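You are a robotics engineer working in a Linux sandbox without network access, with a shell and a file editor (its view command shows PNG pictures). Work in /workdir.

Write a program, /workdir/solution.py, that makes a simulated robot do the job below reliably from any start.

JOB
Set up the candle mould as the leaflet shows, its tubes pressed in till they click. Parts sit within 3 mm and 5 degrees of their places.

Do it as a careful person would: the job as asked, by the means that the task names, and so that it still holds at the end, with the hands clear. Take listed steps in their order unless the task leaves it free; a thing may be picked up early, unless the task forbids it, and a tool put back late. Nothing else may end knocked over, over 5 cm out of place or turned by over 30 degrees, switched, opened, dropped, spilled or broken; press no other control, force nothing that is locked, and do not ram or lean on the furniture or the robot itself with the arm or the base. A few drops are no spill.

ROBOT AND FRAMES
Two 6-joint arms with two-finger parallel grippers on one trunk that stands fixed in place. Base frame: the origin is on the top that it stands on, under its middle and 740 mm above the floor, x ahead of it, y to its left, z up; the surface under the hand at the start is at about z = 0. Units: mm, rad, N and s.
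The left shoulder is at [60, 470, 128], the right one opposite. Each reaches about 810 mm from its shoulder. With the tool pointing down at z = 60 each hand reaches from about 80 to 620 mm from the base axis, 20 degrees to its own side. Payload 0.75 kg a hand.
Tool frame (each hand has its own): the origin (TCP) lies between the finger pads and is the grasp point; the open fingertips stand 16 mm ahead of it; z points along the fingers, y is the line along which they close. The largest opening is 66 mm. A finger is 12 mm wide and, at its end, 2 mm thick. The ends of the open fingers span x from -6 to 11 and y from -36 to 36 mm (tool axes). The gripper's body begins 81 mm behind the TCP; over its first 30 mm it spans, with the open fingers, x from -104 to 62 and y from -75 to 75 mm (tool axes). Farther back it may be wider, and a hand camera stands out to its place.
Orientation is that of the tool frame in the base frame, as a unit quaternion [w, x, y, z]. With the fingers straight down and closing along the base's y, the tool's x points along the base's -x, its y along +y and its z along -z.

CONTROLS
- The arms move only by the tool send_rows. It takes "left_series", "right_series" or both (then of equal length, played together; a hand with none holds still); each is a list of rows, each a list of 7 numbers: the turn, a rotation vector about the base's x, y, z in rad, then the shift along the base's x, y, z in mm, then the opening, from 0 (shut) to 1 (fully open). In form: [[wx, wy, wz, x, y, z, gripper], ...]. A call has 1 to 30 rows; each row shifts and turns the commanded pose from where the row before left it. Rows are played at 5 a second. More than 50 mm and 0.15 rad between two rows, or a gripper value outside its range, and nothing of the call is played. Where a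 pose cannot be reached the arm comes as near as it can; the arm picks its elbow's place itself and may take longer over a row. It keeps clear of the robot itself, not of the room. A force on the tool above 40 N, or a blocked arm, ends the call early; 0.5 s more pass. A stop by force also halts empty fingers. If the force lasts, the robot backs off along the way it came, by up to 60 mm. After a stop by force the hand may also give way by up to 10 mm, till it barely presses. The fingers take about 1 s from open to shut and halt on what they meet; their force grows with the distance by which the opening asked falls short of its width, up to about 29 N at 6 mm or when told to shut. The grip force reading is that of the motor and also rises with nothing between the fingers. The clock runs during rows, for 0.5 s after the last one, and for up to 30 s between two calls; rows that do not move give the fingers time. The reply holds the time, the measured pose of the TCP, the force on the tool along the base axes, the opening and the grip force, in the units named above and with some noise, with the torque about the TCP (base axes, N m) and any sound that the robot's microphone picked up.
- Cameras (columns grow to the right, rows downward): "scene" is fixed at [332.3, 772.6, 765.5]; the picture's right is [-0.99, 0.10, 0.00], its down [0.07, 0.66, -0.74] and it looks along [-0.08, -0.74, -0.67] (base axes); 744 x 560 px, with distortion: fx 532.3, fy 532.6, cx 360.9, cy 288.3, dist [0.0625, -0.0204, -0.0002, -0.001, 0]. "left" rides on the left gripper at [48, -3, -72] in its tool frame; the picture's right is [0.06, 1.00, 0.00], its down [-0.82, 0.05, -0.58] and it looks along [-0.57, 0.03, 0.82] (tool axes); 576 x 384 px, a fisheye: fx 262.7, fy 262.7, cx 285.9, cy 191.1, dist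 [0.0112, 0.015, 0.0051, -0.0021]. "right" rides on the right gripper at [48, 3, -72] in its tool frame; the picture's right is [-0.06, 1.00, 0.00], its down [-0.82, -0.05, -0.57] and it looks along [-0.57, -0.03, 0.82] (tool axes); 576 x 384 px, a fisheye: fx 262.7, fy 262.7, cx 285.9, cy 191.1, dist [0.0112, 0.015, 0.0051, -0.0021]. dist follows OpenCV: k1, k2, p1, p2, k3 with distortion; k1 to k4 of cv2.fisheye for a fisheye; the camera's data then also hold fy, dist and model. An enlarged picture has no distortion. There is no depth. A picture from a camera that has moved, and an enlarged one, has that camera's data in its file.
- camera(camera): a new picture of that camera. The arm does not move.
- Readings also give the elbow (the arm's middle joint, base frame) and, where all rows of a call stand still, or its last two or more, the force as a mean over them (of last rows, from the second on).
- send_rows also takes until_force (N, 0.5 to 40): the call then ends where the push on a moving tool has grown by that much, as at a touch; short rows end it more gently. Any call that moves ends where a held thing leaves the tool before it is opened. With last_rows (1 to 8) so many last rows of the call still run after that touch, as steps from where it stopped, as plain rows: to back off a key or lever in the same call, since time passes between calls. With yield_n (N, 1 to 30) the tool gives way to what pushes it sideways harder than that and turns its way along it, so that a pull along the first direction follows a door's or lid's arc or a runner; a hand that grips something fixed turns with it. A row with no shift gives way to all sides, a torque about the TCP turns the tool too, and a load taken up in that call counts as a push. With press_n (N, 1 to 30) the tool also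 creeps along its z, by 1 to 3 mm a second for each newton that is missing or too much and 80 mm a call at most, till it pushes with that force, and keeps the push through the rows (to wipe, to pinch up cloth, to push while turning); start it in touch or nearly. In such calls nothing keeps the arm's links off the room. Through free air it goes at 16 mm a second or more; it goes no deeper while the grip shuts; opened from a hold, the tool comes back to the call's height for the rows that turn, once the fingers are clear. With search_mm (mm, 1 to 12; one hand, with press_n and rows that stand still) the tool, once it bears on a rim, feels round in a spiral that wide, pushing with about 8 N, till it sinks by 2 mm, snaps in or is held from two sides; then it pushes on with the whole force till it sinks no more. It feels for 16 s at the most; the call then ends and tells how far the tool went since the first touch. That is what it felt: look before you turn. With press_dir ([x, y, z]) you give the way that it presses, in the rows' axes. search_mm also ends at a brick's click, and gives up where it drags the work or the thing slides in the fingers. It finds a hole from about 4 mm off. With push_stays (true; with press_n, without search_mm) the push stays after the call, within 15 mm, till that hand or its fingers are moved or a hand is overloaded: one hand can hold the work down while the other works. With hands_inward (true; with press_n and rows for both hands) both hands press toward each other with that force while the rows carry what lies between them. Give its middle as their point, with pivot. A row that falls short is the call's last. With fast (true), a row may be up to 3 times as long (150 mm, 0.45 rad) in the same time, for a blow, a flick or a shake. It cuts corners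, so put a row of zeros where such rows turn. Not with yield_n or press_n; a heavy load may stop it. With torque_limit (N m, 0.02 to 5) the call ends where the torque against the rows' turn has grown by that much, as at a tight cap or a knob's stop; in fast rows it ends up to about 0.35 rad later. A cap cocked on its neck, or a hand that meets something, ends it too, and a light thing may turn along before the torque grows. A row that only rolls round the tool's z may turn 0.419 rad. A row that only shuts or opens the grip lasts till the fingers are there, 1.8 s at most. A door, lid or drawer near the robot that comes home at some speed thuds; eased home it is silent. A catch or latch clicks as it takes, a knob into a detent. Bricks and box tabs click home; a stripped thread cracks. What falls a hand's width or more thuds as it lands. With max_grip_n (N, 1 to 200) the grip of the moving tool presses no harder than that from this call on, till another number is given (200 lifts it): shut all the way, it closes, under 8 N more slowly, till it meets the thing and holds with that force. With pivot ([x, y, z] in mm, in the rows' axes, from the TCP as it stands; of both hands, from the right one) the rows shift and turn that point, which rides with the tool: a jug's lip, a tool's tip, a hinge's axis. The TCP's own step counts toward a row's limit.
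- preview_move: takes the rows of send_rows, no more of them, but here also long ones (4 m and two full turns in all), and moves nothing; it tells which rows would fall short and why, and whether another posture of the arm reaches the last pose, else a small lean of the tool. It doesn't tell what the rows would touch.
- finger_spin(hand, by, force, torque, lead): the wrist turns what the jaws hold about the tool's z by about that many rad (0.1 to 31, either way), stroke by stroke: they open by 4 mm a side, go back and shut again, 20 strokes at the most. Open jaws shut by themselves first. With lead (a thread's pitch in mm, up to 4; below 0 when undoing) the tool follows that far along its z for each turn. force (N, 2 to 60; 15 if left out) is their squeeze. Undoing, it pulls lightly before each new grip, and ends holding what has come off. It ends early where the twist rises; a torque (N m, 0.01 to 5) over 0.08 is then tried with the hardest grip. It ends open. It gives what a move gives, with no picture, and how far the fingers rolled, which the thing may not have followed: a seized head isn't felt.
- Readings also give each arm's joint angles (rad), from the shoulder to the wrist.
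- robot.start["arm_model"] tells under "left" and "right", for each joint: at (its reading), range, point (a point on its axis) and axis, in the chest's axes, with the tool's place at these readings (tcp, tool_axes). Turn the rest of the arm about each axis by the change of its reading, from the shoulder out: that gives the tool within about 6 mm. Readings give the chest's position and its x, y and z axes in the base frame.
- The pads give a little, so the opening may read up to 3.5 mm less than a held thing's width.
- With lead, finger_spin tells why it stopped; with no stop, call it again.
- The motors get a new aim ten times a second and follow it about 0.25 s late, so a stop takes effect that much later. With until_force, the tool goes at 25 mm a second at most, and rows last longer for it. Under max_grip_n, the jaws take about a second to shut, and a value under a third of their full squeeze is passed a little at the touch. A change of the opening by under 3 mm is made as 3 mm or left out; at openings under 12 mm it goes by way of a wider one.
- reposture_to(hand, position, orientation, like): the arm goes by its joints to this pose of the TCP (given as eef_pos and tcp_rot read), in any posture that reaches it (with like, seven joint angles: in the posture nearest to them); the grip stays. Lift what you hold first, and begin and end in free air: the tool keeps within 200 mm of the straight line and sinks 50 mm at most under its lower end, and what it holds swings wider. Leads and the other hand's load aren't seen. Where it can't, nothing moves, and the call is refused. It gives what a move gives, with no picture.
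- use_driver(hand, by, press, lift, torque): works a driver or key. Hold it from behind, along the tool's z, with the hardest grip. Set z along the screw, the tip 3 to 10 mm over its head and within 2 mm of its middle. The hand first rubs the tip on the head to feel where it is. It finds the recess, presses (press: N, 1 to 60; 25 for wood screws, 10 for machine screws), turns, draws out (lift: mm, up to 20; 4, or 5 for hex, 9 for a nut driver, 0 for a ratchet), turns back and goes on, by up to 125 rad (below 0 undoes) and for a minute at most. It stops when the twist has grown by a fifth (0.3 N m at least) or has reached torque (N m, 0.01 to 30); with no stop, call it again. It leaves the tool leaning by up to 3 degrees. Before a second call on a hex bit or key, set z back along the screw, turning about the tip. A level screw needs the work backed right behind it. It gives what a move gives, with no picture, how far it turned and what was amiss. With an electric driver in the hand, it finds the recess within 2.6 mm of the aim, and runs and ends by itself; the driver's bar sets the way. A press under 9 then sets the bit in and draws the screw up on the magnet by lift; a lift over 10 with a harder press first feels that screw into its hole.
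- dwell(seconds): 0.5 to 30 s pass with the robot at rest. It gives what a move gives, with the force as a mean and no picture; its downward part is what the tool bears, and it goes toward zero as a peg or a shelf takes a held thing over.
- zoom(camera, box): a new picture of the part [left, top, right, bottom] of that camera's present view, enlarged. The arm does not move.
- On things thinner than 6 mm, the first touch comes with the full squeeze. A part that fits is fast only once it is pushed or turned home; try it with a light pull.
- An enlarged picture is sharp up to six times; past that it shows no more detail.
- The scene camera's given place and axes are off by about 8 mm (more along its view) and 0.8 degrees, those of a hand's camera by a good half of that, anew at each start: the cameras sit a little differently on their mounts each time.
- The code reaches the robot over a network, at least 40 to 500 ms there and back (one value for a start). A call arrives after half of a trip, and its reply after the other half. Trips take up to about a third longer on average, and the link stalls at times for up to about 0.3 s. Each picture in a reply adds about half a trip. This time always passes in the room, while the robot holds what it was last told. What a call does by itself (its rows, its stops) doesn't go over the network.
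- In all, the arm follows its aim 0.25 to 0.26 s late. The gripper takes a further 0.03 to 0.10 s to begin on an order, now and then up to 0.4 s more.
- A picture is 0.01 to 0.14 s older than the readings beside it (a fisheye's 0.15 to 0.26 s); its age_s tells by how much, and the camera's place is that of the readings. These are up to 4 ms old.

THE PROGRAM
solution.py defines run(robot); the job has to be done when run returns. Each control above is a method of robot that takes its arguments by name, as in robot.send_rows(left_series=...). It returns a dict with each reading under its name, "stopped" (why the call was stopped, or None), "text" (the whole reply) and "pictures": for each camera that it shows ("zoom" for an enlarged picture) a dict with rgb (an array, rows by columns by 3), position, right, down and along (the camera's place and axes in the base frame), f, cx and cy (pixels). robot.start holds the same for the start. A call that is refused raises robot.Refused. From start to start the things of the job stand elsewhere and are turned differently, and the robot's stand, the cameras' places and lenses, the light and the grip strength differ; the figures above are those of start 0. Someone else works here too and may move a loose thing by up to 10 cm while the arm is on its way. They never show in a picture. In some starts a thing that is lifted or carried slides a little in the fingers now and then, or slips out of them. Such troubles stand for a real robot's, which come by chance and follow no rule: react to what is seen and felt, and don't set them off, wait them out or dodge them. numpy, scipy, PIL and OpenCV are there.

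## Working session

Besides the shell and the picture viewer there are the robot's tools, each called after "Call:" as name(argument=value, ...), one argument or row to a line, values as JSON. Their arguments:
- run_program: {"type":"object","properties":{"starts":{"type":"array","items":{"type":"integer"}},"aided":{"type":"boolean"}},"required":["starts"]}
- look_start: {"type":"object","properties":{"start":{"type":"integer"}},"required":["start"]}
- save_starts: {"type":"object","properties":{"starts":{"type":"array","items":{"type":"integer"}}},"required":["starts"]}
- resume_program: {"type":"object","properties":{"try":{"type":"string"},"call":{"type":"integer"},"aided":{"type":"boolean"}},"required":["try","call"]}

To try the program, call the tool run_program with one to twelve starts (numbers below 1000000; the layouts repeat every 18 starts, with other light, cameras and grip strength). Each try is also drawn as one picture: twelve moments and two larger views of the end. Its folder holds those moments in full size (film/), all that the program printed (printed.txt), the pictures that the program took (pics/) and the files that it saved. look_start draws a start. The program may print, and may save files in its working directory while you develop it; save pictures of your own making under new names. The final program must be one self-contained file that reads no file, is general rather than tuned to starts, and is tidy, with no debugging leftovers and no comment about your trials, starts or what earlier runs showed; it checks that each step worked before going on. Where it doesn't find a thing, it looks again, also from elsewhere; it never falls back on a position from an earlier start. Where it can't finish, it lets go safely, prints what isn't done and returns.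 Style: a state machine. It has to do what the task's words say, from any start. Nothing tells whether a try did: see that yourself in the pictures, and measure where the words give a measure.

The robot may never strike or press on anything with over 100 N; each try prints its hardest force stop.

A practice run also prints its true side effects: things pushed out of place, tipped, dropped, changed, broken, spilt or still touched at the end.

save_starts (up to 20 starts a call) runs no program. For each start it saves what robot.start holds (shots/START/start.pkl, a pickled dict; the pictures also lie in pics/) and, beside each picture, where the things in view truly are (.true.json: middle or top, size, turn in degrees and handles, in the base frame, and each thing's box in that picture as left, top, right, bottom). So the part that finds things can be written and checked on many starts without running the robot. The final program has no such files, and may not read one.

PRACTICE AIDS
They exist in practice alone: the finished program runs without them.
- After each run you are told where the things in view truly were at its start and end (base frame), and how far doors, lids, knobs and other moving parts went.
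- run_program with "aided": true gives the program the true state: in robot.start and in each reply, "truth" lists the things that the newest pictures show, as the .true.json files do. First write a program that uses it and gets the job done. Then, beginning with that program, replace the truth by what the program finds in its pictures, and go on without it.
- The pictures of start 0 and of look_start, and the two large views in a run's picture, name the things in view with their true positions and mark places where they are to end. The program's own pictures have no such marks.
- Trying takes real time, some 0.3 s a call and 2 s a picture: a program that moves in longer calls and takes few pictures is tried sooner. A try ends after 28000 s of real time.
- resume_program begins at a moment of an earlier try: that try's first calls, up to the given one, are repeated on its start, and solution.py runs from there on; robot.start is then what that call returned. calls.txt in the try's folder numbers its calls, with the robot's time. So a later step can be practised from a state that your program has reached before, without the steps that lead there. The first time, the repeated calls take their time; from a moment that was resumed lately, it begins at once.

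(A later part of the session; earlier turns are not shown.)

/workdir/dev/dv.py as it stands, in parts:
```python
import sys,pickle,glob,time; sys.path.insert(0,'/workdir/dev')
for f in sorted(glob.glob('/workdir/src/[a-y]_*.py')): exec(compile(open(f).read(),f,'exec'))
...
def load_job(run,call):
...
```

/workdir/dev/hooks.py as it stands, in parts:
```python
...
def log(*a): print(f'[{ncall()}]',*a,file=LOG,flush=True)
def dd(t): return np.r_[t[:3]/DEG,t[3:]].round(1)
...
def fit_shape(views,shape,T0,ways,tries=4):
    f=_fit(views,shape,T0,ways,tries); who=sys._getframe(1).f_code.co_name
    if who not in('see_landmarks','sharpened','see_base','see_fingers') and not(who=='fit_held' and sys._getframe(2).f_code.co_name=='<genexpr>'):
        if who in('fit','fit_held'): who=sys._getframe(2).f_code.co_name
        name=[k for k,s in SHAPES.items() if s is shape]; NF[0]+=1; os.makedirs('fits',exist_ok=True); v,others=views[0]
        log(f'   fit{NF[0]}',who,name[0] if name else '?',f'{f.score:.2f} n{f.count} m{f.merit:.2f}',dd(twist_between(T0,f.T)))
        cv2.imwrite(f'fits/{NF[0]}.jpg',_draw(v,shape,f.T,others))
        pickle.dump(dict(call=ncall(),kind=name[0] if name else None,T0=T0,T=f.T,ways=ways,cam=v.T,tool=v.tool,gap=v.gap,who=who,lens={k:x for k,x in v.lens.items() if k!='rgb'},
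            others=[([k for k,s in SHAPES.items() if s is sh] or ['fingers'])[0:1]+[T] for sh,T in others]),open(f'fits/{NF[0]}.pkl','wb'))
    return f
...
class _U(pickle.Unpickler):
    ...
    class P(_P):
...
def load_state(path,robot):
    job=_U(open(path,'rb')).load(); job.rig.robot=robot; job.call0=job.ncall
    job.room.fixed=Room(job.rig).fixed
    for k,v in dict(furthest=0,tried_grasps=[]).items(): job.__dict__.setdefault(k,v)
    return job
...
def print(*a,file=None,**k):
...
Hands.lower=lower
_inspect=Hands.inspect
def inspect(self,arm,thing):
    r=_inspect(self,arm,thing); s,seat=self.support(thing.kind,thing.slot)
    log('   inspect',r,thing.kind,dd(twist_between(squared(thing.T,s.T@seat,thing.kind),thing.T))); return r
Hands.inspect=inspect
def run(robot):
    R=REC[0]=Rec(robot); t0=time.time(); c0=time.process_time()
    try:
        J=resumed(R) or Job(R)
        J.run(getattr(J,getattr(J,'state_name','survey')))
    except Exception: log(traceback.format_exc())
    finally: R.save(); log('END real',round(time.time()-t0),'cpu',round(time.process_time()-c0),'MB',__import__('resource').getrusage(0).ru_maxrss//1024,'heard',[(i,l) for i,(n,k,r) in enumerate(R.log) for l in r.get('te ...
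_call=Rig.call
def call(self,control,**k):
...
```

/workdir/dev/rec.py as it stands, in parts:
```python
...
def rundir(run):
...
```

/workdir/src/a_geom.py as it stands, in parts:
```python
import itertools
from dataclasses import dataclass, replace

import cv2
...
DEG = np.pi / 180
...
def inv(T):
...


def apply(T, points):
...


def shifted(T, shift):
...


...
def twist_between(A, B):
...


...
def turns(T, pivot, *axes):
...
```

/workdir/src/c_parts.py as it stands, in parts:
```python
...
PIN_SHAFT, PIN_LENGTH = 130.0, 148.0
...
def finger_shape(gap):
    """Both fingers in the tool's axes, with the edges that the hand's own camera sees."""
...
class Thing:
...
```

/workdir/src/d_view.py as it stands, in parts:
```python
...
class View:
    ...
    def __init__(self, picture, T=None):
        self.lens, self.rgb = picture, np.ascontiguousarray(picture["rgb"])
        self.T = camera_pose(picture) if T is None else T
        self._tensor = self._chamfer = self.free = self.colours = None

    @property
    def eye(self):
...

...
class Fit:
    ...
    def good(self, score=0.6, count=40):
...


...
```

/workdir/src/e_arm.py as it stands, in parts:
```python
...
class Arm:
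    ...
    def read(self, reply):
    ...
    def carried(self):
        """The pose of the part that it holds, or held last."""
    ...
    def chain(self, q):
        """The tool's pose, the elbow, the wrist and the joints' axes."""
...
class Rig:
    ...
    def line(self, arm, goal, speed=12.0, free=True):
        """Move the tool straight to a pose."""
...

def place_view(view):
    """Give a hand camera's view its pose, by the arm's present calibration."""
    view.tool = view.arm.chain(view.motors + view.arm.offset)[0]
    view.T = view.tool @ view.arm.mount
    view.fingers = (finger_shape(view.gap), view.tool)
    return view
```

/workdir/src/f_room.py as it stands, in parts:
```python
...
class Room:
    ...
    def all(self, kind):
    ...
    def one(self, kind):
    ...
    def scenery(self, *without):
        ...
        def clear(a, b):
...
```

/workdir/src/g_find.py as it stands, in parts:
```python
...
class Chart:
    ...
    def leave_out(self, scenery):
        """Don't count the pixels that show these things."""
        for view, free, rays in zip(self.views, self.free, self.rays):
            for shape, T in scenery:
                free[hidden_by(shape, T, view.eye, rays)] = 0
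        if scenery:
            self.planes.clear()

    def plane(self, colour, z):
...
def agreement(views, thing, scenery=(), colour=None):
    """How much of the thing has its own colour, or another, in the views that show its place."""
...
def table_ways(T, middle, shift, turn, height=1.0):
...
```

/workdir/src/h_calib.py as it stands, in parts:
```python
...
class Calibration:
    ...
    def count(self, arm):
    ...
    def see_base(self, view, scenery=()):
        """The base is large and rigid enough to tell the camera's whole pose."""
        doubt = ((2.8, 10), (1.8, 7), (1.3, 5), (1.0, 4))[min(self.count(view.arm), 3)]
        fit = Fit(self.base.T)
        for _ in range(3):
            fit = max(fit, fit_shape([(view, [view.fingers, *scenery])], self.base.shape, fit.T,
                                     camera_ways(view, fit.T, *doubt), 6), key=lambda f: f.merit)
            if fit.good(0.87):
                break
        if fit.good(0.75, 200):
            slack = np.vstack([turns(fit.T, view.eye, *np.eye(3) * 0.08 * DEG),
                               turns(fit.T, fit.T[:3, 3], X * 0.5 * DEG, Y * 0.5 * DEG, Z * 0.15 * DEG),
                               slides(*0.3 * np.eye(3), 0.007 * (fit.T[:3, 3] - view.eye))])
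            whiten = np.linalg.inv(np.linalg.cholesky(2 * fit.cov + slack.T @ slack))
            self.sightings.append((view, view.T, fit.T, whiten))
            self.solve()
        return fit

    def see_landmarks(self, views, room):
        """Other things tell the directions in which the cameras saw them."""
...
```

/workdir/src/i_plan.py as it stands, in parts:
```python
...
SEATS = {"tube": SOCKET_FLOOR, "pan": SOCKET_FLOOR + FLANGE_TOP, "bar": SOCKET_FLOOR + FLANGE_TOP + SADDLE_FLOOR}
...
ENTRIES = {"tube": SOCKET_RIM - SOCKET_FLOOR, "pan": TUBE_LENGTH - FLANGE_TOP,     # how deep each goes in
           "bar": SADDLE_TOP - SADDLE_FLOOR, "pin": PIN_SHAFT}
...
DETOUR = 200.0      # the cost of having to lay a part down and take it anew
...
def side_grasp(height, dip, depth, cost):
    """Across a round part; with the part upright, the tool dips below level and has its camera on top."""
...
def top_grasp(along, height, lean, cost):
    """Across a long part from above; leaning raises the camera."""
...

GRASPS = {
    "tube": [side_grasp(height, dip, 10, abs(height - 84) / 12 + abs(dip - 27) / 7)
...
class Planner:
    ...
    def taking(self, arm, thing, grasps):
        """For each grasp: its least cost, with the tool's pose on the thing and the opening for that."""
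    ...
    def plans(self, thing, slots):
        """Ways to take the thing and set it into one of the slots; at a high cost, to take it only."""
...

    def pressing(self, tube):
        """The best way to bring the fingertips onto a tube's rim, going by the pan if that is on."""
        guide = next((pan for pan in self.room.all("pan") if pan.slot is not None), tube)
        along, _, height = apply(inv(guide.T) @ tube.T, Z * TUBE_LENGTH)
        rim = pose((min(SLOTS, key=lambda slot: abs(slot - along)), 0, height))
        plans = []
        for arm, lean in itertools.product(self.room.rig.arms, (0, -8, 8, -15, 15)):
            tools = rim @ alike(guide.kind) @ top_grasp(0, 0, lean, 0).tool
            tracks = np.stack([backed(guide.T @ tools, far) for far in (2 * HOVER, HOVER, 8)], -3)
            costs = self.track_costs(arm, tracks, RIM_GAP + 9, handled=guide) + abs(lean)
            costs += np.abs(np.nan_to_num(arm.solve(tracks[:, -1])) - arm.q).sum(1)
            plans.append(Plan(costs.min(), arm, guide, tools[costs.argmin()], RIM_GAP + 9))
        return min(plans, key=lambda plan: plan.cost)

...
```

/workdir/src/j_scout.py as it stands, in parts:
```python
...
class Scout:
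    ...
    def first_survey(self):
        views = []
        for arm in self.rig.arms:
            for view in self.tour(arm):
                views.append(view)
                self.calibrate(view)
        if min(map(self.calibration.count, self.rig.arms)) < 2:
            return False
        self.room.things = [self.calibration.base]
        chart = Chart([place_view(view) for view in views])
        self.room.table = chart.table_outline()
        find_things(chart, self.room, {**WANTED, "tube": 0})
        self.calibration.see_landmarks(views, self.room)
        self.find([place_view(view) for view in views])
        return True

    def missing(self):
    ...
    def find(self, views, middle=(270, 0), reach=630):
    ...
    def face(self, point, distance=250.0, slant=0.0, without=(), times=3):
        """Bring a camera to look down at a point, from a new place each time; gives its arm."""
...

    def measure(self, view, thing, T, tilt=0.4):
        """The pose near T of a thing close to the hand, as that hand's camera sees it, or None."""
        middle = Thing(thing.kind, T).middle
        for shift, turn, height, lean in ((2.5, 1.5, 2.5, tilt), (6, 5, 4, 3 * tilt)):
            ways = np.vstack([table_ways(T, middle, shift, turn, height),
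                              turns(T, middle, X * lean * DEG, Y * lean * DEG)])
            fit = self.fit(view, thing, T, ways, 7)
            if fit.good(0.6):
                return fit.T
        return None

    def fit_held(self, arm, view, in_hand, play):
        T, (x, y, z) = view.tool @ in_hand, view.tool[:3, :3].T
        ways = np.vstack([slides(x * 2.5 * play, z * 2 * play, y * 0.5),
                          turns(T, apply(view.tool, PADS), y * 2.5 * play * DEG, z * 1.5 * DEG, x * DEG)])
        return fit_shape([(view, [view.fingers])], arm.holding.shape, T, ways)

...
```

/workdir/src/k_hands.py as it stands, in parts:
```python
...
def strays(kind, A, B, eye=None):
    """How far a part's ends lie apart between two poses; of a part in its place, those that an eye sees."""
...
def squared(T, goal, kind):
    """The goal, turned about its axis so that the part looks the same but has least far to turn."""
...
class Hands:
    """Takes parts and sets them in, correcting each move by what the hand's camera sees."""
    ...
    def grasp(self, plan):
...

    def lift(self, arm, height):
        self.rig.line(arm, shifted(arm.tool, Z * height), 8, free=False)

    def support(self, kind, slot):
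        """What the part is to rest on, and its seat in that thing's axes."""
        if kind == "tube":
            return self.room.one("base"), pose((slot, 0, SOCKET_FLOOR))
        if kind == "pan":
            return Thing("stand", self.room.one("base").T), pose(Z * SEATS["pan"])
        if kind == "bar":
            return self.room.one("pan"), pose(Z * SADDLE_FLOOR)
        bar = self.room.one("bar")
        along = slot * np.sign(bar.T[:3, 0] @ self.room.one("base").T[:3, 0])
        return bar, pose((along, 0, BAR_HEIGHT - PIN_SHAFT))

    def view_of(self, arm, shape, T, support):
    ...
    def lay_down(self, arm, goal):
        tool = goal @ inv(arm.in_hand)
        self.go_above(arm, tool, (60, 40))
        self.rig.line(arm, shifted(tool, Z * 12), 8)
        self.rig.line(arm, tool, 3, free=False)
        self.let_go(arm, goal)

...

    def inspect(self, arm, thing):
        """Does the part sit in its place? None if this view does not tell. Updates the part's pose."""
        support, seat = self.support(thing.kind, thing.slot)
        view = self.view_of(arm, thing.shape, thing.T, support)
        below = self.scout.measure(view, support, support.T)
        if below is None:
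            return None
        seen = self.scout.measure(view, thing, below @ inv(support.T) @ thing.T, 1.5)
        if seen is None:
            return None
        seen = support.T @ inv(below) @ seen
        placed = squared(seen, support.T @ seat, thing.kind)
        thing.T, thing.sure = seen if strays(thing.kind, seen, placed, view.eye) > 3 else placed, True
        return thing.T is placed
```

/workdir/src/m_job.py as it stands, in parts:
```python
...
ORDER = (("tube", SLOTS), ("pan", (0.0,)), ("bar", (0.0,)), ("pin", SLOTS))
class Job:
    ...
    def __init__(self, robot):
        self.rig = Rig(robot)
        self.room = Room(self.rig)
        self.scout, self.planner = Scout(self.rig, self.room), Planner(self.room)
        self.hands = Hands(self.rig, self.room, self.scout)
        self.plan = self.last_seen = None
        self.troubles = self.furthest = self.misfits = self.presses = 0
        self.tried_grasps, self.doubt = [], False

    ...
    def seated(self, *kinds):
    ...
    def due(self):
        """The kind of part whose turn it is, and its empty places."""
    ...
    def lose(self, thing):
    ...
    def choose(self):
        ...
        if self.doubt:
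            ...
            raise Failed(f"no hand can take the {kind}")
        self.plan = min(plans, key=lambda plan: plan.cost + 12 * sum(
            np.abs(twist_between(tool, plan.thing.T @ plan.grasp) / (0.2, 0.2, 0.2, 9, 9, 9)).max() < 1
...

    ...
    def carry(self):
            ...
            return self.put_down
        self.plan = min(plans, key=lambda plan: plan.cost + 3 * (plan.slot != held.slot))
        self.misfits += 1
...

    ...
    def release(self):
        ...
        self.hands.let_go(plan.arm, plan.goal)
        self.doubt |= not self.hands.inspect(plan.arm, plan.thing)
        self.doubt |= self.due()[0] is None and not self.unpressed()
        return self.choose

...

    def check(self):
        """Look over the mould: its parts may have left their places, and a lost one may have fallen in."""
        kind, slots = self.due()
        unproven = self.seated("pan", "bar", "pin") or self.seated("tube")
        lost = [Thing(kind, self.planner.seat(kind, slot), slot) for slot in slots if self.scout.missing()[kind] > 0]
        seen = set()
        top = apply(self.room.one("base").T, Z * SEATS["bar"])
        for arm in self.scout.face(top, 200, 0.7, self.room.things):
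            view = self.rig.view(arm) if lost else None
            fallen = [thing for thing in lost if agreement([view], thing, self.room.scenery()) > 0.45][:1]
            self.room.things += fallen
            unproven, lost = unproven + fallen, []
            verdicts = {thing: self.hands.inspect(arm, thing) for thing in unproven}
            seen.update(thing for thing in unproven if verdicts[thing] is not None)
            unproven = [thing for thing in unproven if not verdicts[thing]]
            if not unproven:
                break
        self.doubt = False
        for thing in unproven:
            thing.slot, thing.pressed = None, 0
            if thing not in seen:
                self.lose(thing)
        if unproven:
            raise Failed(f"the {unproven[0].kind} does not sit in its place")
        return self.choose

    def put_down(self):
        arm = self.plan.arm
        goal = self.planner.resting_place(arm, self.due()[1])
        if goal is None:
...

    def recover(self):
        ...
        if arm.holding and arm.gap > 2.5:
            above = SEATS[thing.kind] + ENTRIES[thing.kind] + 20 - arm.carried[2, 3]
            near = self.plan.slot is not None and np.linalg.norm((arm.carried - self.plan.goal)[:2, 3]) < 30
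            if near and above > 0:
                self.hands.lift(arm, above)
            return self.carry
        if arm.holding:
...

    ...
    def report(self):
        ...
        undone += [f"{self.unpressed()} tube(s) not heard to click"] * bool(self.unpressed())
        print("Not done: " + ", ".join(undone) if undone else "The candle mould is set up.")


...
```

```bash
cd /workdir; cat > dev/sub.py <<'E'
def sub(f,a,b):
    f='/workdir/'+f; s=open(f).read(); assert s.count(a)==1,(f,a,s.count(a)); open(f,'w').write(s.replace(a,b))
def between(f,a,b,new):
    "replace from the start of a up to (not including) b"
    f='/workdir/'+f; s=open(f).read(); assert s.count(a)==1,(f,a,s.count(a)); i=s.index(a); j=s.index(b,i+1) if b else len(s); open(f,'w').write(s[:i]+new+s[j:])
E
python3 - <<'E'
import sys; sys.path.insert(0,'/workdir/dev')
from sub import *
sub('src/d_view.py','''        self._tensor = self._chamfer = self.free = self.colours = None

''','''        self.lighten()

    def lighten(self):
        """Drop the large arrays that are worked out on demand."""
        self._tensor = self._chamfer = self.free = self.colours = None

''')
sub('src/h_calib.py','''            self.sightings.append((view, view.T, fit.T, whiten))
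''','''            self.sightings.append((view, view.T, fit.T, whiten))
            view.lighten()
''')
sub('src/g_find.py','''            self.planes.clear()
''','''            self.planes, self.sights = {}, {}
''')
sub('src/j_scout.py','''        self.calibration.see_landmarks(views, self.room)
        self.find([place_view(view) for view in views])
''','''        del chart
        self.calibration.see_landmarks(views, self.room)
        self.find([place_view(view) for view in views])
        for view in views:
            view.lighten()
''')
between('src/e_arm.py','def place_view(view):',None,'''def place_view(view, correction=np.eye(4)):
    """Give a hand camera's view its pose, by the arm's present calibration."""
    view.tool = correction @ view.arm.chain(view.motors + view.arm.offset)[0]
    view.T = view.tool @ view.arm.mount
    view.fingers = (finger_shape(view.gap), view.tool)
    return view
''')
f='src/j_scout.py'
between(f,'''    def measure(self, view, thing, T, tilt=0.4):''','''    def fit_held(''','''    def fit_near(self, view, thing, T, shift, turn, height, lean):
        middle = Thing(thing.kind, T).middle
        ways = [table_ways(T, middle, shift, turn, height), turns(T, middle, X * lean * DEG, Y * lean * DEG)]
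        return self.fit(view, thing, T, np.vstack(ways), 7)

    def measure(self, view, thing, T, tilt=0.4):
        """The pose near T of a thing close to the hand, as that hand's camera sees it, or None."""
        for doubt in ((2.5, 1.5, 2.5, tilt), (6, 5, 4, 3 * tilt)):
            fit = self.fit_near(view, thing, T, *doubt)
            if fit.good(0.6):
                return fit.T
        return None

''')
f='src/k_hands.py'
between(f,'''    def inspect(self, arm, thing):''',None,'''    def inspect(self, arm, thing):
        """Whether the part is seen to sit in its place; else where it is seen, if at all."""
        support, seat = self.support(thing.kind, thing.slot)
        thing.T, thing.sure = squared(thing.T, support.T @ seat, thing.kind), True
        view = self.view_of(arm, thing.shape, thing.T, support)
        below = self.scout.measure(view, support, support.T)
        if below is None:
            return False, None
        place_view(view, support.T @ inv(below))
        near = self.scout.fit_near(view, thing, thing.T, 0.8, 0.4, 0.8, 0.3)
        far = self.scout.fit_near(view, thing, thing.T, 3.5, 2.5, 10 if thing.kind == "pin" else 4, 2.5)
        if near.good(0.7, 25) and near.merit > far.merit - 0.05:
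            return True, None
        return (strays(thing.kind, far.T, thing.T, view.eye) < 3, far.T) if far.good(0.6) else (False, None)
''')
between(f,'''    def lift(self, arm, height):''','''    def support(''','''    def lift(self, arm, height):
        """Raise the held part by this much; one that is in the mould, till it is out of it."""
        kind, place = arm.holding.kind, apply(inv(self.room.one("base").T), arm.carried[:3, 3])
        if (np.abs(place[:2]) < (90, 30)).all() and arm.carried[2, 2] > 0.9:
            height = max(height, SEATS[kind] + ENTRIES[kind] + 20 - place[2])
        if height > 1:
            self.rig.line(arm, shifted(arm.tool, Z * height), 8, free=False)

''')
sub(f,'''        self.rig.line(arm, shifted(tool, Z * 12), 8)
        self.rig.line(arm, tool, 3, free=False)
''','''        with suppress(Stopped):     # it has met the table sooner than expected
            self.rig.line(arm, shifted(tool, Z * 12), 5, free=False)
            self.rig.line(arm, tool, 3, free=False)
''')
sub('src/a_geom.py','import itertools\n','import itertools\nfrom contextlib import suppress\n')
f='src/i_plan.py'
between(f,'GRASPS = {','RIM_GAP','''AWKWARD = 12.0      # the cost of a grasp that is used only where no better one has room
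GRASPS = {
    "tube": [side_grasp(height, dip, 10, abs(height - 84) / 12 + abs(dip - 27) / 7)
             for height in (60, 72, 84, 93) for dip in (5, 13, 20, 27, 35, 43)]
    + [side_grasp(height, dip, 10, AWKWARD + abs(height - 60) / 20)
       for height in (20, 45, 90) for dip in (-30, -12, 10, 35, 55)],
    "pin": [side_grasp(PIN_LENGTH - 9, dip, depth, cost + 6.5 - depth) for depth in (6.5, 4)
            for dip, cost in ((-15, AWKWARD), (0, 6), (10, 3), (20, 1), (30, 0), (40, 1.5), (50, 10))],
    "pan": [top_grasp(along, 3.5, lean, abs(along) / 12 + abs(lean - 10) / 10 + AWKWARD * (abs(along) > 50))
            for along in (-65, -40, -20, 0, 20, 40, 65) for lean in (-25, -10, 0, 10, 20, 30)],
    "bar": [top_grasp(along, 4.0, lean, abs(along) / 12 + abs(lean - 10) / 10 + AWKWARD * (abs(along) > 50))
            for along in (-72, -50, -25, 0, 25, 50, 72) for lean in (-25, -10, 0, 10, 20, 30)]}
''')
sub(f,'''    def pressing(self, tube):''','''    def hindrance(self, tube, slots):
        """The least cost of taking a loose tube when others have been set into these slots."""
        standing = [Thing("tube", self.seat("tube", slot), slot) for slot in slots]
        self.room.things += standing
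        handy = [grasp for grasp in GRASPS["tube"] if grasp.cost < AWKWARD]
        costs = [cost for arm in self.room.rig.arms for cost, *_ in self.taking(arm, tube, handy)]
        del self.room.things[-len(standing):]
        return min(DETOUR, *costs)

    def look_ahead(self, plans, things, slots):
        """Add to each plan how much it gets in the way of taking the other tubes."""
        for tube in things if len(slots) > 1 and things[0].kind == "tube" else ():
            if np.linalg.norm(tube.middle - self.room.one("base").middle) < 240:
                at_worst = self.hindrance(tube, slots)
                next_up = {slot: self.hindrance(tube, [slot]) for slot in slots}
                for plan in plans:
                    plan.cost += (plan.thing is not tube) * (at_worst + next_up.get(plan.slot, 0)) / 2

    def pressing(self, tube):''')
f='src/m_job.py'
sub(f,'''        self.plan = min(plans, key=lambda plan: plan.cost + 12 * sum(''','''        self.planner.look_ahead(plans, loose, slots)
        self.plan = min(plans, key=lambda plan: plan.cost + 12 * sum(''')
sub(f,'plan.cost + 3 * (plan.slot != held.slot)','plan.cost + 10 * (plan.slot != held.slot)')
sub(f,'self.doubt |= not self.hands.inspect(plan.arm, plan.thing)\n','self.doubt |= not self.hands.inspect(plan.arm, plan.thing)[0]\n')
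between(f,'''    def check(self):''','''    def put_down(self):''','''    def check(self):
        """Look over the mould: its parts may have left their places, and a lost one may have fallen in."""
        kind, slots = self.due()
        lost = [Thing(kind, self.planner.seat(kind, slot), slot) for slot in slots if self.scout.missing()[kind] > 0]
        self.unproven, elsewhere = self.seated("pan", "bar", "pin") or self.seated("tube"), {}
        for arm in self.scout.face(apply(self.room.one("base").T, Z * SEATS["bar"]), 200, 0.7, self.room.things):
            view = self.rig.view(arm) if lost else None
            fallen = [thing for thing in lost if agreement([view], thing, self.room.scenery()) > 0.45][:1]
            self.room.things += fallen
            self.unproven, lost = self.unproven + fallen, []
            verdicts = {thing: self.hands.inspect(arm, thing) for thing in self.unproven}
            elsewhere.update({thing: T for thing, (_, T) in verdicts.items() if T is not None})
            self.unproven = [thing for thing, (sits, _) in verdicts.items() if not sits]
            if not self.unproven:
                break
        self.doubt = False
        for kind, _ in reversed(ORDER):     # a part is taken anew only if nothing rests on it
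            for thing in [thing for thing in self.unproven if thing.kind == kind]:
                self.unproven.remove(thing)
                thing.T, thing.slot, thing.pressed = elsewhere.get(thing, thing.T), None, 0
                self.troubles += 1
                print(f"check: the {kind} does not sit in its place")
                if thing not in elsewhere:
                    self.lose(thing)
            if self.seated(kind):
                break
        return self.choose if self.troubles < self.PATIENCE else self.give_up

''')
sub(f,'self.tried_grasps, self.doubt = [], False','self.tried_grasps, self.unproven, self.doubt = [], [], False')
sub(f,'''            above = SEATS[thing.kind] + ENTRIES[thing.kind] + 20 - arm.carried[2, 3]
            near = self.plan.slot is not None and np.linalg.norm((arm.carried - self.plan.goal)[:2, 3]) < 30
            if near and above > 0:
                self.hands.lift(arm, above)
''','''            self.hands.lift(arm, 0)
''')
sub(f,'''        print("Not done: "''','''        undone += [f"the {thing.kind} not seen to sit right" for thing in self.unproven]
        print("Not done: "''')
f='dev/hooks.py'
between(f,'_inspect=Hands.inspect','def run(robot):','''_inspect=Hands.inspect
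def inspect(self,arm,thing):
    r=_inspect(self,arm,thing)
    log('   inspect',r[0],thing.kind,'' if r[1] is None else dd(twist_between(thing.T,r[1]))); return r
Hands.inspect=inspect
''')
sub(f,"if who in('fit','fit_held'): who=sys._getframe(2).f_code.co_name","if who in('fit','fit_held'): who=sys._getframe(2).f_code.co_name\n        if who=='fit_near': who=sys._getframe(3).f_code.co_name")
sub(f,"dict(furthest=0,tried_grasps=[])","dict(unproven=[])")
sub(f,''','heard',[(i,l) for i,(n,k,r) in enumerate(R.log) for l in r.get('text','').split('\\n') if 'heard' in l])''',')')
E
cat > tmp/p1.py <<'E'
exec(open('/workdir/dev/dv.py').read())
import re
for run in ('023_start36',):
    J=load_job(run,sorted(int(re.findall(r'(\d+)\.pkl',f)[0]) for f in glob.glob(rundir(run)+'/state_*'))[0]); J.unproven=[]
    room=J.room; loose=room.all('tube')
    for t in loose: print(t.T[:3,3].round(),t.T[:3,2].round(2),t.sure); t.sure=True
    t0=time.time(); J.choose(); p=J.plan; print(time.time()-t0,p.arm.name,p.thing.middle,p.slot,p.cost)
    J=load_job(run,150);  J.unproven=[]; t0=time.time(); J.choose(); p=J.plan; print(time.time()-t0,p.arm.name,p.thing.middle,p.slot,p.cost)
E
python3 tmp/p1.py; dev/build.sh dev/hooks.py
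```

```text
[ 214. -330.   13.] [0.   1.   0.03] False
[265.  74.  13.] [-0.21  0.98  0.03] False
[ 291. -307.   13.] [0.41 0.91 0.03] False
5.8364667892456055 right [ 214.   -269.53   14.83] 60.0 209.34329846161864
2265 solution.pyTraceback (most recent call last):
  File "/workdir/src/e_arm.py", line 156, in call
    reply = getattr(self.robot, control)(**arguments)
            ~~~~~~~^^^^^^^^^^^^^^^^^^^^^
AttributeError: 'NoneType' object has no attribute 'send_rows'

During handling of the above exception, another exception occurred:

Traceback (most recent call last):
  File "/workdir/tmp/p1.py", line 8, in <module>
    J=load_job(run,150);  J.unproven=[]; t0=time.time(); J.choose(); p=J.plan; print(time.time()-t0,p.arm.name,p.thing.middle,p.slot,p.cost)
                                                         ~~~~~~~~^^
  File "/workdir/src/m_job.py", line 75, in choose
    if not thing.sure and not (kind == "pin" and thing.upright) and not self.scout.examine(thing):
                                                                        ~~~~~~~~~~~~~~~~~~^^^^^^^
  File "/workdir/src/j_scout.py", line 140, in examine
    for arm in self.face(thing.middle, without=[thing], times=2):
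               ~~~~~~~~~^^^^^^^^^^^^^^^^^^^^^^^^^^^^^^^^^^^^^^^^
  File "/workdir/src/j_scout.py", line 118, in face
    self.rig.set_gap(arm, FULL_GAP)
    ~~~~~~~~~~~~~~~~^^^^^^^^^^^^^^^
  File "/workdir/src/e_arm.py", line 240, in set_gap
    self.play(arm, [arm.aim] * 3, grip=gap / FULL_GAP)
    ~~~~~~~~~^^^^^^^^^^^^^^^^^^^^^^^^^^^^^^^^^^^^^^^^^
  File "/workdir/src/e_arm.py", line 175, in play
    reply = self.call("send_rows", **{f"{arm.name}_series": rows})
  File "/workdir/src/e_arm.py", line 157, in call
    except self.robot.Refused as refusal:
           ^^^^^^^^^^^^^^^^^^
AttributeError: 'NoneType' object has no attribute 'Refused'
```

```bash
cd /workdir; cat > tmp/p1.py <<'E'
exec(open('/workdir/dev/dv.py').read())
import re
run='023_start36'
for call in (sorted(int(re.findall(r'(\d+)\.pkl',f)[0]) for f in glob.glob(rundir(run)+'/state_*'))[1],150):
    J=load_job(run,call); J.unproven=[]; P=J.planner
    room=J.room; loose=[t for t in room.all('tube') if t.slot is None]; slots=J.due()[1]
    for t in loose:
        pl=P.plans(t,slots)
        print(t.T[:3,3].round(),t.T[:3,2].round(2),t.sure,{s:round(min([p.cost for p in pl if p.slot==s],default=999)) for s in [*slots,None]},P.hindrance(t,slots),[round(P.hindrance(t,[s])) for s in slots])
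E
python3 tmp/p1.py
```

```text
[ 217. -332.   13.] [-0.04  1.    0.03] True {-60.0: 9, 0.0: 9, 60.0: 9, None: 207} 7.101808252566168 [7, 7, 7]
[265.  77.  14.] [-0.2   0.98  0.03] True {-60.0: 999, 0.0: 999, 60.0: 999, None: 226} 200.0 [200, 200, 200]
[ 334. -196.   13.] [-0.35 -0.94  0.03] True {-60.0: 7, 0.0: 7, 60.0: 7, None: 206} 5.646623396299121 [6, 6, 6]
[265.  77.  14.] [-0.2   0.98  0.03] False {0.0: 999, None: 226} 200.0 [200]
```

Call:
run_program(
  starts=[72,73,74,75,76,77],
)

```text
start 72: the program ran to its end; ended at 628 s after 331 calls; force stops 0; side effects: none; picture: runs/024_start72/film.png
truly, at the start (base frame, mm): pouring pan middle [304.0, 391.0, 13.0], turned 9.0 degrees; wick bar middle [25.0, 196.0, 9.0], turned 128.0 degrees; wick pin middle [11.0, -237.0, 79.0], turned 95.0 degrees; wick pin middle [6.0, -178.0, 79.0], turned 95.0 degrees; wick pin middle [2.0, -118.0, 79.0], turned 95.0 degrees; mould tube middle [311.0, -255.0, 14.0], turned -22.0 degrees; mould tube middle [211.0, -273.0, 14.0], turned -178.0 degrees; mould tube middle [255.0, 132.0, 14.0], turned -169.0 degrees; tube block middle [299.0, -165.0, 11.0], turned 71.0 degrees; pin block middle [7.0, -178.0, 25.0], turned 94.0 degrees
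truly, at the end (base frame, mm): pouring pan middle [190.0, 50.0, 147.0], turned -89.0 degrees; wick bar middle [189.0, 50.0, 158.0], turned 91.0 degrees; wick pin middle [190.0, -10.0, 111.0], turned 13.0 degrees; wick pin middle [190.0, 50.0, 111.0], turned 33.0 degrees; wick pin middle [188.0, 109.0, 111.0], turned 123.0 degrees; mould tube middle [190.0, -10.0, 80.0], turned -166.0 degrees; mould tube middle [190.0, 110.0, 80.0], turned -118.0 degrees; mould tube middle [190.0, 50.0, 80.0], turned -101.0 degrees; tube block middle [299.0, -165.0, 11.0], turned 71.0 degrees
The candle mould is set up.

start 73: the program ran to its end; ended at 753 s after 363 calls; force stops 0; side effects: none; picture: runs/024_start73/film.png
truly, at the start (base frame, mm): pouring pan middle [328.0, 230.0, 13.0], turned -2.0 degrees; wick bar middle [145.0, 138.0, 9.0], turned 15.0 degrees; wick pin middle [99.0, -309.0, 79.0], turned 90.0 degrees; wick pin middle [99.0, -249.0, 79.0], turned 90.0 degrees; wick pin middle [99.0, -189.0, 79.0], turned 90.0 degrees; mould tube middle [164.0, -308.0, 14.0], turned 7.0 degrees; mould tube middle [267.0, -430.0, 14.0], turned 89.0 degrees; mould tube middle [-34.0, -180.0, 14.0], turned -14.0 degrees; tube block middle [220.0, -270.0, 11.0], turned 90.0 degrees; pin block middle [100.0, -250.0, 25.0], turned 90.0 degrees
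truly, at the end (base frame, mm): pouring pan middle [190.0, 0.0, 147.0], turned -90.0 degrees; wick bar middle [191.0, 0.0, 158.0], turned -90.0 degrees; wick pin middle [192.0, 0.0, 111.0], turned 30.0 degrees; wick pin middle [192.0, 59.0, 111.0], turned 75.0 degrees; wick pin middle [191.0, -60.0, 111.0], turned -164.0 degrees; mould tube middle [190.0, 0.0, 80.0], turned -105.0 degrees; mould tube middle [190.0, 60.0, 80.0], turned -103.0 degrees; mould tube middle [190.0, -60.0, 80.0], turned -135.0 degrees; tube block middle [220.0, -270.0, 11.0], turned 90.0 degrees; pin block middle [99.0, -250.0, 25.0], turned 90.0 degrees
set_in: the pan does not go in
The candle mould is set up.

start 74: the program ran to its end; ended at 828 s after 392 calls; force stops 0; side effects: none; picture: runs/024_start74/film.png
truly, at the start (base frame, mm): pouring pan middle [193.0, -308.0, 13.0], turned 135.0 degrees; wick bar middle [438.0, -159.0, 9.0], turned -161.0 degrees; wick pin middle [536.0, 260.0, 79.0], turned -99.0 degrees; wick pin middle [526.0, 201.0, 79.0], turned -99.0 degrees; wick pin middle [517.0, 142.0, 79.0], turned -99.0 degrees; mould tube middle [418.0, 178.0, 14.0], turned -110.0 degrees; mould tube middle [281.0, 491.0, 14.0], turned 47.0 degrees; mould tube middle [381.0, 284.0, 14.0], turned 167.0 degrees; tube block middle [280.0, 320.0, 11.0], turned -90.0 degrees; pin block middle [525.0, 202.0, 25.0], turned -99.0 degrees
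truly, at the end (base frame, mm): pouring pan middle [311.0, 50.0, 147.0], turned 90.0 degrees; wick bar middle [312.0, 50.0, 158.0], turned -90.0 degrees; wick pin middle [311.0, 109.0, 111.0], turned -75.0 degrees; wick pin middle [312.0, 49.0, 111.0], turned -71.0 degrees; wick pin middle [311.0, -10.0, 111.0], turned -76.0 degrees; mould tube middle [310.0, -10.0, 80.0], turned -30.0 degrees; mould tube middle [310.0, 50.0, 80.0], turned 6.0 degrees; mould tube middle [310.0, 110.0, 80.0], turned 0.0 degrees; tube block middle [280.0, 320.0, 11.0], turned -90.0 degrees; pin block middle [525.0, 202.0, 25.0], turned -99.0 degrees
The candle mould is set up.

start 75: the program ran to its end; ended at 630 s after 321 calls; force stops 0; side effects: none; picture: runs/024_start75/film.png
truly, at the start (base frame, mm): pouring pan middle [282.0, -318.0, 13.0], turned 135.0 degrees; wick bar middle [170.0, -18.0, 9.0], turned 100.0 degrees; wick pin middle [517.0, 226.0, 79.0], turned -119.0 degrees; wick pin middle [487.0, 174.0, 79.0], turned -119.0 degrees; wick pin middle [458.0, 121.0, 79.0], turned -119.0 degrees; mould tube middle [527.0, 339.0, 14.0], turned 25.0 degrees; mould tube middle [149.0, 165.0, 14.0], turned 32.0 degrees; mould tube middle [281.0, 378.0, 14.0], turned 95.0 degrees; tube block middle [280.0, 220.0, 11.0], turned -90.0 degrees; pin block middle [487.0, 175.0, 25.0], turned -119.0 degrees; leaflet middle [691.0, -142.0, 133.0], turned -89.0 degrees
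truly, at the end (base frame, mm): pouring pan middle [310.0, -49.0, 147.0], turned 90.0 degrees; wick bar middle [309.0, -50.0, 158.0], turned 90.0 degrees; wick pin middle [309.0, 10.0, 111.0], turned -105.0 degrees; wick pin middle [310.0, -50.0, 111.0], turned -89.0 degrees; wick pin middle [309.0, -109.0, 111.0], turned -107.0 degrees; mould tube middle [310.0, 10.0, 80.0], turned 44.0 degrees; mould tube middle [310.0, -110.0, 80.0], turned 172.0 degrees; mould tube middle [310.0, -50.0, 80.0], turned -28.0 degrees; tube block middle [280.0, 220.0, 11.0], turned -90.0 degrees; pin block middle [485.0, 175.0, 25.0], turned -119.0 degrees
The candle mould is set up.

start 76: the program ran to its end; ended at 777 s after 352 calls; force stops 0; side effects: none; picture: runs/024_start76/film.png
truly, at the start (base frame, mm): pouring pan middle [198.0, -256.0, 13.0], turned 122.0 degrees; wick bar middle [387.0, -409.0, 9.0], turned 123.0 degrees; wick pin middle [387.0, 245.0, 79.0], turned -102.0 degrees; wick pin middle [374.0, 186.0, 79.0], turned -102.0 degrees; wick pin middle [362.0, 127.0, 79.0], turned -102.0 degrees; mould tube middle [148.0, -32.0, 14.0], turned -66.0 degrees; mould tube middle [253.0, 402.0, 14.0], turned 21.0 degrees; mould tube middle [243.0, -46.0, 14.0], turned -10.0 degrees; pin block middle [373.0, 187.0, 25.0], turned -102.0 degrees; tube block middle [280.0, 220.0, 11.0], turned -90.0 degrees; leaflet middle [568.0, -71.0, 133.0], turned -98.0 degrees
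truly, at the end (base frame, mm): pouring pan middle [310.0, -51.0, 147.0], turned -90.0 degrees; wick bar middle [311.0, -52.0, 158.0], turned 90.0 degrees; wick pin middle [310.0, 8.0, 111.0], turned -90.0 degrees; wick pin middle [311.0, -52.0, 111.0], turned -47.0 degrees; wick pin middle [310.0, -112.0, 111.0], turned -45.0 degrees; mould tube middle [310.0, 10.0, 80.0], turned -163.0 degrees; mould tube middle [310.0, -50.0, 80.0], turned 84.0 degrees; mould tube middle [310.0, -110.0, 80.0], turned 180.0 degrees; tube block middle [280.0, 220.0, 11.0], turned -90.0 degrees; pin block middle [373.0, 187.0, 25.0], turned -102.0 degrees
take: the tube is not under the hand
The candle mould is set up.

start 77: the program ran to its end; ended at 747 s after 353 calls; force stops 0; side effects: none; picture: runs/024_start77/film.png
truly, at the start (base frame, mm): pouring pan middle [492.0, -353.0, 13.0], turned 157.0 degrees; wick bar middle [391.0, -218.0, 9.0], turned 167.0 degrees; wick pin middle [359.0, 306.0, 79.0], turned -67.0 degrees; wick pin middle [383.0, 251.0, 79.0], turned -67.0 degrees; wick pin middle [406.0, 196.0, 79.0], turned -67.0 degrees; mould tube middle [325.0, 101.0, 14.0], turned -83.0 degrees; mould tube middle [164.0, -2.0, 14.0], turned -53.0 degrees; mould tube middle [185.0, 186.0, 14.0], turned 163.0 degrees; tube block middle [280.0, 220.0, 11.0], turned -90.0 degrees; pin block middle [381.0, 251.0, 25.0], turned -67.0 degrees; leaflet middle [667.0, -29.0, 133.0], turned -77.0 degrees
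truly, at the end (base frame, mm): pouring pan middle [311.0, -50.0, 147.0], turned 90.0 degrees; wick bar middle [312.0, -50.0, 158.0], turned 90.0 degrees; wick pin middle [312.0, 10.0, 111.0], turned -178.0 degrees; wick pin middle [312.0, -50.0, 111.0], turned -177.0 degrees; wick pin middle [312.0, -109.0, 111.0], turned -107.0 degrees; mould tube middle [310.0, -50.0, 80.0], turned 24.0 degrees; mould tube middle [310.0, -110.0, 80.0], turned 178.0 degrees; mould tube middle [310.0, 10.0, 80.0], turned -41.0 degrees; pin block middle [382.0, 254.0, 25.0], turned -66.0 degrees; tube block middle [280.0, 220.0, 11.0], turned -90.0 degrees
The candle mould is set up.
```

```bash
cd /workdir; cat > tmp/sum.sh <<'E'
#!/bin/bash
for d in /workdir/runs/$1_start*; do echo "== $(basename $d): $(grep -c 'HEARD.*snap' $d/out.txt) snaps; $(tail -1 $d/out.txt)"; grep "HEARD.*[^p]'\]\|HEARD.*pop\|>> press_down\|inspect False\|Trace\|PRINT [^T]\|>> search\|>> put_down\|lowered False" $d/out.txt | cut -c1-${2:-140}; done
E
chmod +x tmp/sum.sh; tmp/sum.sh 024
```

```text
== 024_start72: 3 snaps; [331] END real 445 cpu 76 MB 422
[78]    HEARD ['heard: snap'] play ['push', 'push', 'press_held', 'press', 'g']
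[113]    HEARD ['heard: snap'] play ['push', 'push', 'press_held', 'press', 'g']
[133] >> put_down 273s c2 
[167]    HEARD ['heard: snap'] play ['push', 'push', 'press_held', 'press', 'g']
== 024_start73: 3 snaps; [363] END real 521 cpu 76 MB 429
[73]    HEARD ['heard: snap'] play ['push', 'push', 'press_held', 'press', 'g']
[106]    HEARD ['heard: snap'] play ['push', 'push', 'press_held', 'press', 'g']
[136]    HEARD ['heard: snap'] play ['push', 'push', 'press_held', 'press', 'g']
[175]    lowered False [-0.3 -0.2  0.1  1.  -2.   6.3] [0.0, -1.2, 3.3] 53.5 33.3 []
[175] PRINT set_in: the pan does not go in
== 024_start74: 3 snaps; [392] END real 541 cpu 76 MB 440
[84] >> press_down 205s c0 
[99]    HEARD ['heard: snap'] play ['push', 'push', 'bear_down', 'press_down', 'g']
[133] >> press_down 311s c1 
[145]    HEARD ['heard: snap'] play ['push', 'push', 'bear_down', 'press_down', 'g']
[182] >> press_down 411s c2 
[200]    HEARD ['heard: snap'] play ['push', 'push', 'bear_down', 'press_down', 'g']
== 024_start75: 3 snaps; [321] END real 458 cpu 70 MB 439
[80]    HEARD ['heard: snap'] play ['push', 'push', 'press_held', 'press', 'g']
[111]    HEARD ['heard: snap'] play ['push', 'push', 'press_held', 'press', 'g']
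[139]    HEARD ['heard: snap'] play ['push', 'push', 'press_held', 'press', 'g']
== 024_start76: 3 snaps; [352] END real 536 cpu 89 MB 439
[75]    HEARD ['heard: snap'] play ['push', 'push', 'press_held', 'press', 'g']
[85] PRINT take: the tube is not under the hand
[87] >> search 240s c1 
[124]    HEARD ['heard: snap'] play ['push', 'push', 'press_held', 'press', 'g']
[154]    HEARD ['heard: snap'] play ['push', 'push', 'press_held', 'press', 'g']
== 024_start77: 3 snaps; [353] END real 516 cpu 78 MB 420
[84]    HEARD ['heard: snap'] play ['push', 'push', 'press_held', 'press', 'g']
[126]    HEARD ['heard: snap'] play ['push', 'push', 'press_held', 'press', 'g']
[158]    HEARD ['heard: snap'] play ['push', 'push', 'press_held', 'press', 'g']
```

Call:
run_program(
  starts=[78,79,80,81,82,83],
)

```text
start 78: the program ran to its end; ended at 713 s after 338 calls; force stops 0; side effects: none; picture: runs/025_start78/film.png
truly, at the start (base frame, mm): pouring pan middle [152.0, -255.0, 13.0], turned -11.0 degrees; wick bar middle [334.0, -180.0, 9.0], turned 130.0 degrees; wick pin middle [424.0, 238.0, 79.0], turned -81.0 degrees; wick pin middle [434.0, 179.0, 79.0], turned -81.0 degrees; wick pin middle [443.0, 120.0, 79.0], turned -81.0 degrees; mould tube middle [246.0, 104.0, 60.0], turned 52.0 degrees; mould tube middle [214.0, 35.0, 14.0], turned -35.0 degrees; mould tube middle [214.0, -71.0, 14.0], turned -3.0 degrees; pin block middle [432.0, 180.0, 25.0], turned -81.0 degrees; tube block middle [280.0, 320.0, 11.0], turned -90.0 degrees; leaflet middle [669.0, 22.0, 133.0], turned -85.0 degrees
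truly, at the end (base frame, mm): pouring pan middle [310.0, 50.0, 147.0], turned 90.0 degrees; wick bar middle [310.0, 49.0, 158.0], turned 90.0 degrees; wick pin middle [309.0, 49.0, 111.0], turned -41.0 degrees; wick pin middle [309.0, 109.0, 111.0], turned -39.0 degrees; wick pin middle [310.0, -10.0, 111.0], turned -75.0 degrees; mould tube middle [310.0, 50.0, 80.0], turned -22.0 degrees; mould tube middle [310.0, 110.0, 80.0], turned 1.0 degrees; mould tube middle [310.0, -10.0, 80.0], turned -152.0 degrees; tube block middle [280.0, 320.0, 11.0], turned -90.0 degrees; pin block middle [431.0, 180.0, 25.0], turned -80.0 degrees
The candle mould is set up.

start 79: the program ran to its end; ended at 770 s after 372 calls; force stops 0; side effects: none; picture: runs/025_start79/film.png
truly, at the start (base frame, mm): pouring pan middle [183.0, -248.0, 13.0], turned -74.0 degrees; wick bar middle [156.0, 9.0, 9.0], turned -23.0 degrees; wick pin middle [509.0, 315.0, 79.0], turned -113.0 degrees; wick pin middle [485.0, 260.0, 79.0], turned -113.0 degrees; wick pin middle [462.0, 205.0, 79.0], turned -113.0 degrees; mould tube middle [369.0, 496.0, 14.0], turned 141.0 degrees; mould tube middle [300.0, 187.0, 14.0], turned 94.0 degrees; mould tube middle [129.0, 315.0, 14.0], turned -52.0 degrees; tube block middle [280.0, 320.0, 11.0], turned -90.0 degrees; pin block middle [484.0, 261.0, 25.0], turned -113.0 degrees; leaflet middle [693.0, -52.0, 133.0], turned -95.0 degrees
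truly, at the end (base frame, mm): pouring pan middle [310.0, 49.0, 147.0], turned 90.0 degrees; wick bar middle [311.0, 49.0, 158.0], turned 90.0 degrees; wick pin middle [312.0, 109.0, 111.0], turned -122.0 degrees; wick pin middle [311.0, 49.0, 111.0], turned -115.0 degrees; wick pin middle [311.0, -12.0, 111.0], turned 8.0 degrees; mould tube middle [310.0, 50.0, 80.0], turned -17.0 degrees; mould tube middle [310.0, -10.0, 80.0], turned -61.0 degrees; mould tube middle [310.0, 110.0, 80.0], turned -14.0 degrees; tube block middle [280.0, 320.0, 11.0], turned -90.0 degrees; pin block middle [484.0, 261.0, 25.0], turned -113.0 degrees
take: the tube is not under the hand
The candle mould is set up.

start 80: the program ran to its end; ended at 493 s after 244 calls; force stops 0; side effects: none; picture: runs/025_start80/film.png
truly, at the start (base frame, mm): pouring pan middle [332.0, -291.0, 13.0], turned 103.0 degrees; wick bar middle [122.0, -112.0, 9.0], turned -113.0 degrees; wick pin middle [359.0, 254.0, 79.0], turned -91.0 degrees; wick pin middle [358.0, 194.0, 79.0], turned -91.0 degrees; wick pin middle [358.0, 134.0, 79.0], turned -91.0 degrees; mould tube middle [181.0, 41.0, 14.0], turned -122.0 degrees; mould tube middle [468.0, 39.0, 14.0], turned -91.0 degrees; mould tube middle [481.0, 272.0, 14.0], turned -129.0 degrees; pin block middle [357.0, 195.0, 25.0], turned -91.0 degrees; tube block middle [280.0, 220.0, 11.0], turned -90.0 degrees
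truly, at the end (base frame, mm): pouring pan middle [310.0, -49.0, 147.0], turned 90.0 degrees; wick bar middle [112.0, -104.0, 8.0], turned -111.0 degrees; wick pin middle [359.0, 254.0, 79.0], turned -91.0 degrees; wick pin middle [358.0, 194.0, 79.0], turned -91.0 degrees; wick pin middle [358.0, 134.0, 79.0], turned -91.0 degrees; mould tube middle [310.0, 10.0, 80.0], turned 60.0 degrees; mould tube middle [310.0, -110.0, 80.0], turned 7.0 degrees; mould tube middle [310.0, -50.0, 80.0], turned 71.0 degrees; tube block middle [280.0, 220.0, 11.0], turned -90.0 degrees; pin block middle [357.0, 195.0, 25.0], turned -91.0 degrees
take: the tube is not under the hand
take: stopped in row 9 (right hand): the held thing left the tool; the commanded pose is now the measured one
choose: no hand can take the bar
choose: no hand can take the bar
choose: no hand can take the bar
choose: no hand can take the bar
choose: no hand can take the bar
choose: no hand can take the bar
choose: no hand can take the bar
choose: no hand can take the bar
choose: no hand can take the bar
choose: no hand can take the bar
choose: no hand can take the bar
Not done: 1 bar(s) not set in, 3 pin(s) not set in

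start 81: the program ran to its end; ended at 712 s after 353 calls; force stops 0; side effects: none; picture: runs/025_start81/film.png
truly, at the start (base frame, mm): pouring pan middle [165.0, -116.0, 13.0], turned 78.0 degrees; wick bar middle [303.0, -361.0, 9.0], turned 17.0 degrees; wick pin middle [522.0, 175.0, 79.0], turned -118.0 degrees; wick pin middle [494.0, 122.0, 79.0], turned -118.0 degrees; wick pin middle [465.0, 69.0, 79.0], turned -118.0 degrees; mould tube middle [160.0, 140.0, 14.0], turned 169.0 degrees; mould tube middle [231.0, 47.0, 14.0], turned -50.0 degrees; mould tube middle [369.0, 174.0, 14.0], turned 163.0 degrees; tube block middle [280.0, 220.0, 11.0], turned -90.0 degrees; pin block middle [493.0, 123.0, 25.0], turned -118.0 degrees; leaflet middle [711.0, -124.0, 133.0], turned -91.0 degrees
truly, at the end (base frame, mm): pouring pan middle [310.0, -49.0, 147.0], turned -90.0 degrees; wick bar middle [310.0, -49.0, 158.0], turned -90.0 degrees; wick pin middle [310.0, -49.0, 111.0], turned -104.0 degrees; wick pin middle [310.0, 11.0, 111.0], turned 150.0 degrees; wick pin middle [311.0, -108.0, 111.0], turned -113.0 degrees; mould tube middle [310.0, 10.0, 80.0], turned -8.0 degrees; mould tube middle [310.0, -110.0, 80.0], turned 164.0 degrees; mould tube middle [310.0, -50.0, 80.0], turned -10.0 degrees; tube block middle [280.0, 220.0, 11.0], turned -90.0 degrees
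The candle mould is set up.

start 82: the program ran to its end; ended at 308 s after 172 calls; force stops 0; side effects: none; picture: runs/025_start82/film.png
truly, at the start (base frame, mm): pouring pan middle [47.0, -281.0, 13.0], turned -1.0 degrees; wick bar middle [343.0, -187.0, 9.0], turned 110.0 degrees; wick pin middle [296.0, 208.0, 79.0], turned -79.0 degrees; wick pin middle [308.0, 149.0, 79.0], turned -79.0 degrees; wick pin middle [320.0, 90.0, 79.0], turned -79.0 degrees; mould tube middle [66.0, 152.0, 14.0], turned 167.0 degrees; mould tube middle [179.0, 339.0, 14.0], turned -118.0 degrees; mould tube middle [311.0, -20.0, 14.0], turned -157.0 degrees; pin block middle [306.0, 149.0, 25.0], turned -79.0 degrees; tube block middle [180.0, 220.0, 11.0], turned -90.0 degrees; leaflet middle [543.0, -115.0, 133.0], turned -91.0 degrees
truly, at the end (base frame, mm): pouring pan middle [47.0, -281.0, 13.0], turned -1.0 degrees; wick bar middle [343.0, -187.0, 9.0], turned 110.0 degrees; wick pin middle [296.0, 208.0, 79.0], turned -79.0 degrees; wick pin middle [308.0, 149.0, 79.0], turned -79.0 degrees; wick pin middle [320.0, 90.0, 79.0], turned -79.0 degrees; mould tube middle [66.0, 152.0, 14.0], turned 167.0 degrees; mould tube middle [179.0, 339.0, 14.0], turned -118.0 degrees; mould tube middle [210.0, -50.0, 80.0], turned 31.0 degrees; tube block middle [180.0, 220.0, 11.0], turned -90.0 degrees
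choose: the tube is not where it was
choose: the tube is not where it was
choose: the tube is not where it was
choose: the tube is not where it was
take: the fingers missed the tube
take: the robot refuses: row 1 steps farther than a row can; nothing moved
check: the robot refuses: row 1 steps farther than a row can; nothing moved
check: the robot refuses: row 4 steps farther than a row can; nothing moved
check: the robot refuses: row 4 steps farther than a row can; nothing moved
check: the robot refuses: row 4 steps farther than a row can; nothing moved
check: the robot refuses: row 4 steps farther than a row can; nothing moved
check: the robot refuses: row 4 steps farther than a row can; nothing moved
check: the robot refuses: row 4 steps farther than a row can; nothing moved
check: the robot refuses: row 4 steps farther than a row can; nothing moved
check: the robot refuses: row 4 steps farther than a row can; nothing moved
check: the robot refuses: row 4 steps farther than a row can; nothing moved
finish: the robot refuses: row 4 steps farther than a row can; nothing moved
finish: the robot refuses: row 4 steps farther than a row can; nothing moved
finish: the robot refuses: row 4 steps farther than a row can; nothing moved
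finish: the robot refuses: row 4 steps farther than a row can; nothing moved
Not done: 2 tube(s) not set in, 1 pan(s) not set in, 1 bar(s) not set in, 3 pin(s) not set in, the tube not seen to sit right

start 83: the program ran to its end; ended at 783 s after 349 calls; force stops 0; side effects: none; picture: runs/025_start83/film.png
truly, at the start (base frame, mm): pouring pan middle [271.0, -362.0, 13.0], turned 150.0 degrees; wick bar middle [409.0, -190.0, 9.0], turned 62.0 degrees; wick pin middle [316.0, 352.0, 79.0], turned -79.0 degrees; wick pin middle [328.0, 293.0, 79.0], turned -79.0 degrees; wick pin middle [339.0, 234.0, 79.0], turned -79.0 degrees; mould tube middle [401.0, 8.0, 14.0], turned -105.0 degrees; mould tube middle [223.0, 121.0, 60.0], turned 147.0 degrees; mould tube middle [448.0, 142.0, 14.0], turned 154.0 degrees; pin block middle [327.0, 294.0, 25.0], turned -79.0 degrees; tube block middle [230.0, 270.0, 11.0], turned -90.0 degrees; leaflet middle [662.0, -68.0, 133.0], turned -90.0 degrees
truly, at the end (base frame, mm): pouring pan middle [260.0, 0.0, 147.0], turned 90.0 degrees; wick bar middle [260.0, 1.0, 158.0], turned -90.0 degrees; wick pin middle [260.0, 61.0, 111.0], turned -86.0 degrees; wick pin middle [260.0, 1.0, 111.0], turned -27.0 degrees; wick pin middle [260.0, -59.0, 111.0], turned -81.0 degrees; mould tube middle [260.0, -60.0, 80.0], turned 180.0 degrees; mould tube middle [260.0, 0.0, 80.0], turned 90.0 degrees; mould tube middle [260.0, 60.0, 80.0], turned 45.0 degrees; pin block middle [325.0, 294.0, 25.0], turned -78.0 degrees; tube block middle [230.0, 270.0, 11.0], turned -90.0 degrees
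choose: the tube is not where it was
The candle mould is set up.
```

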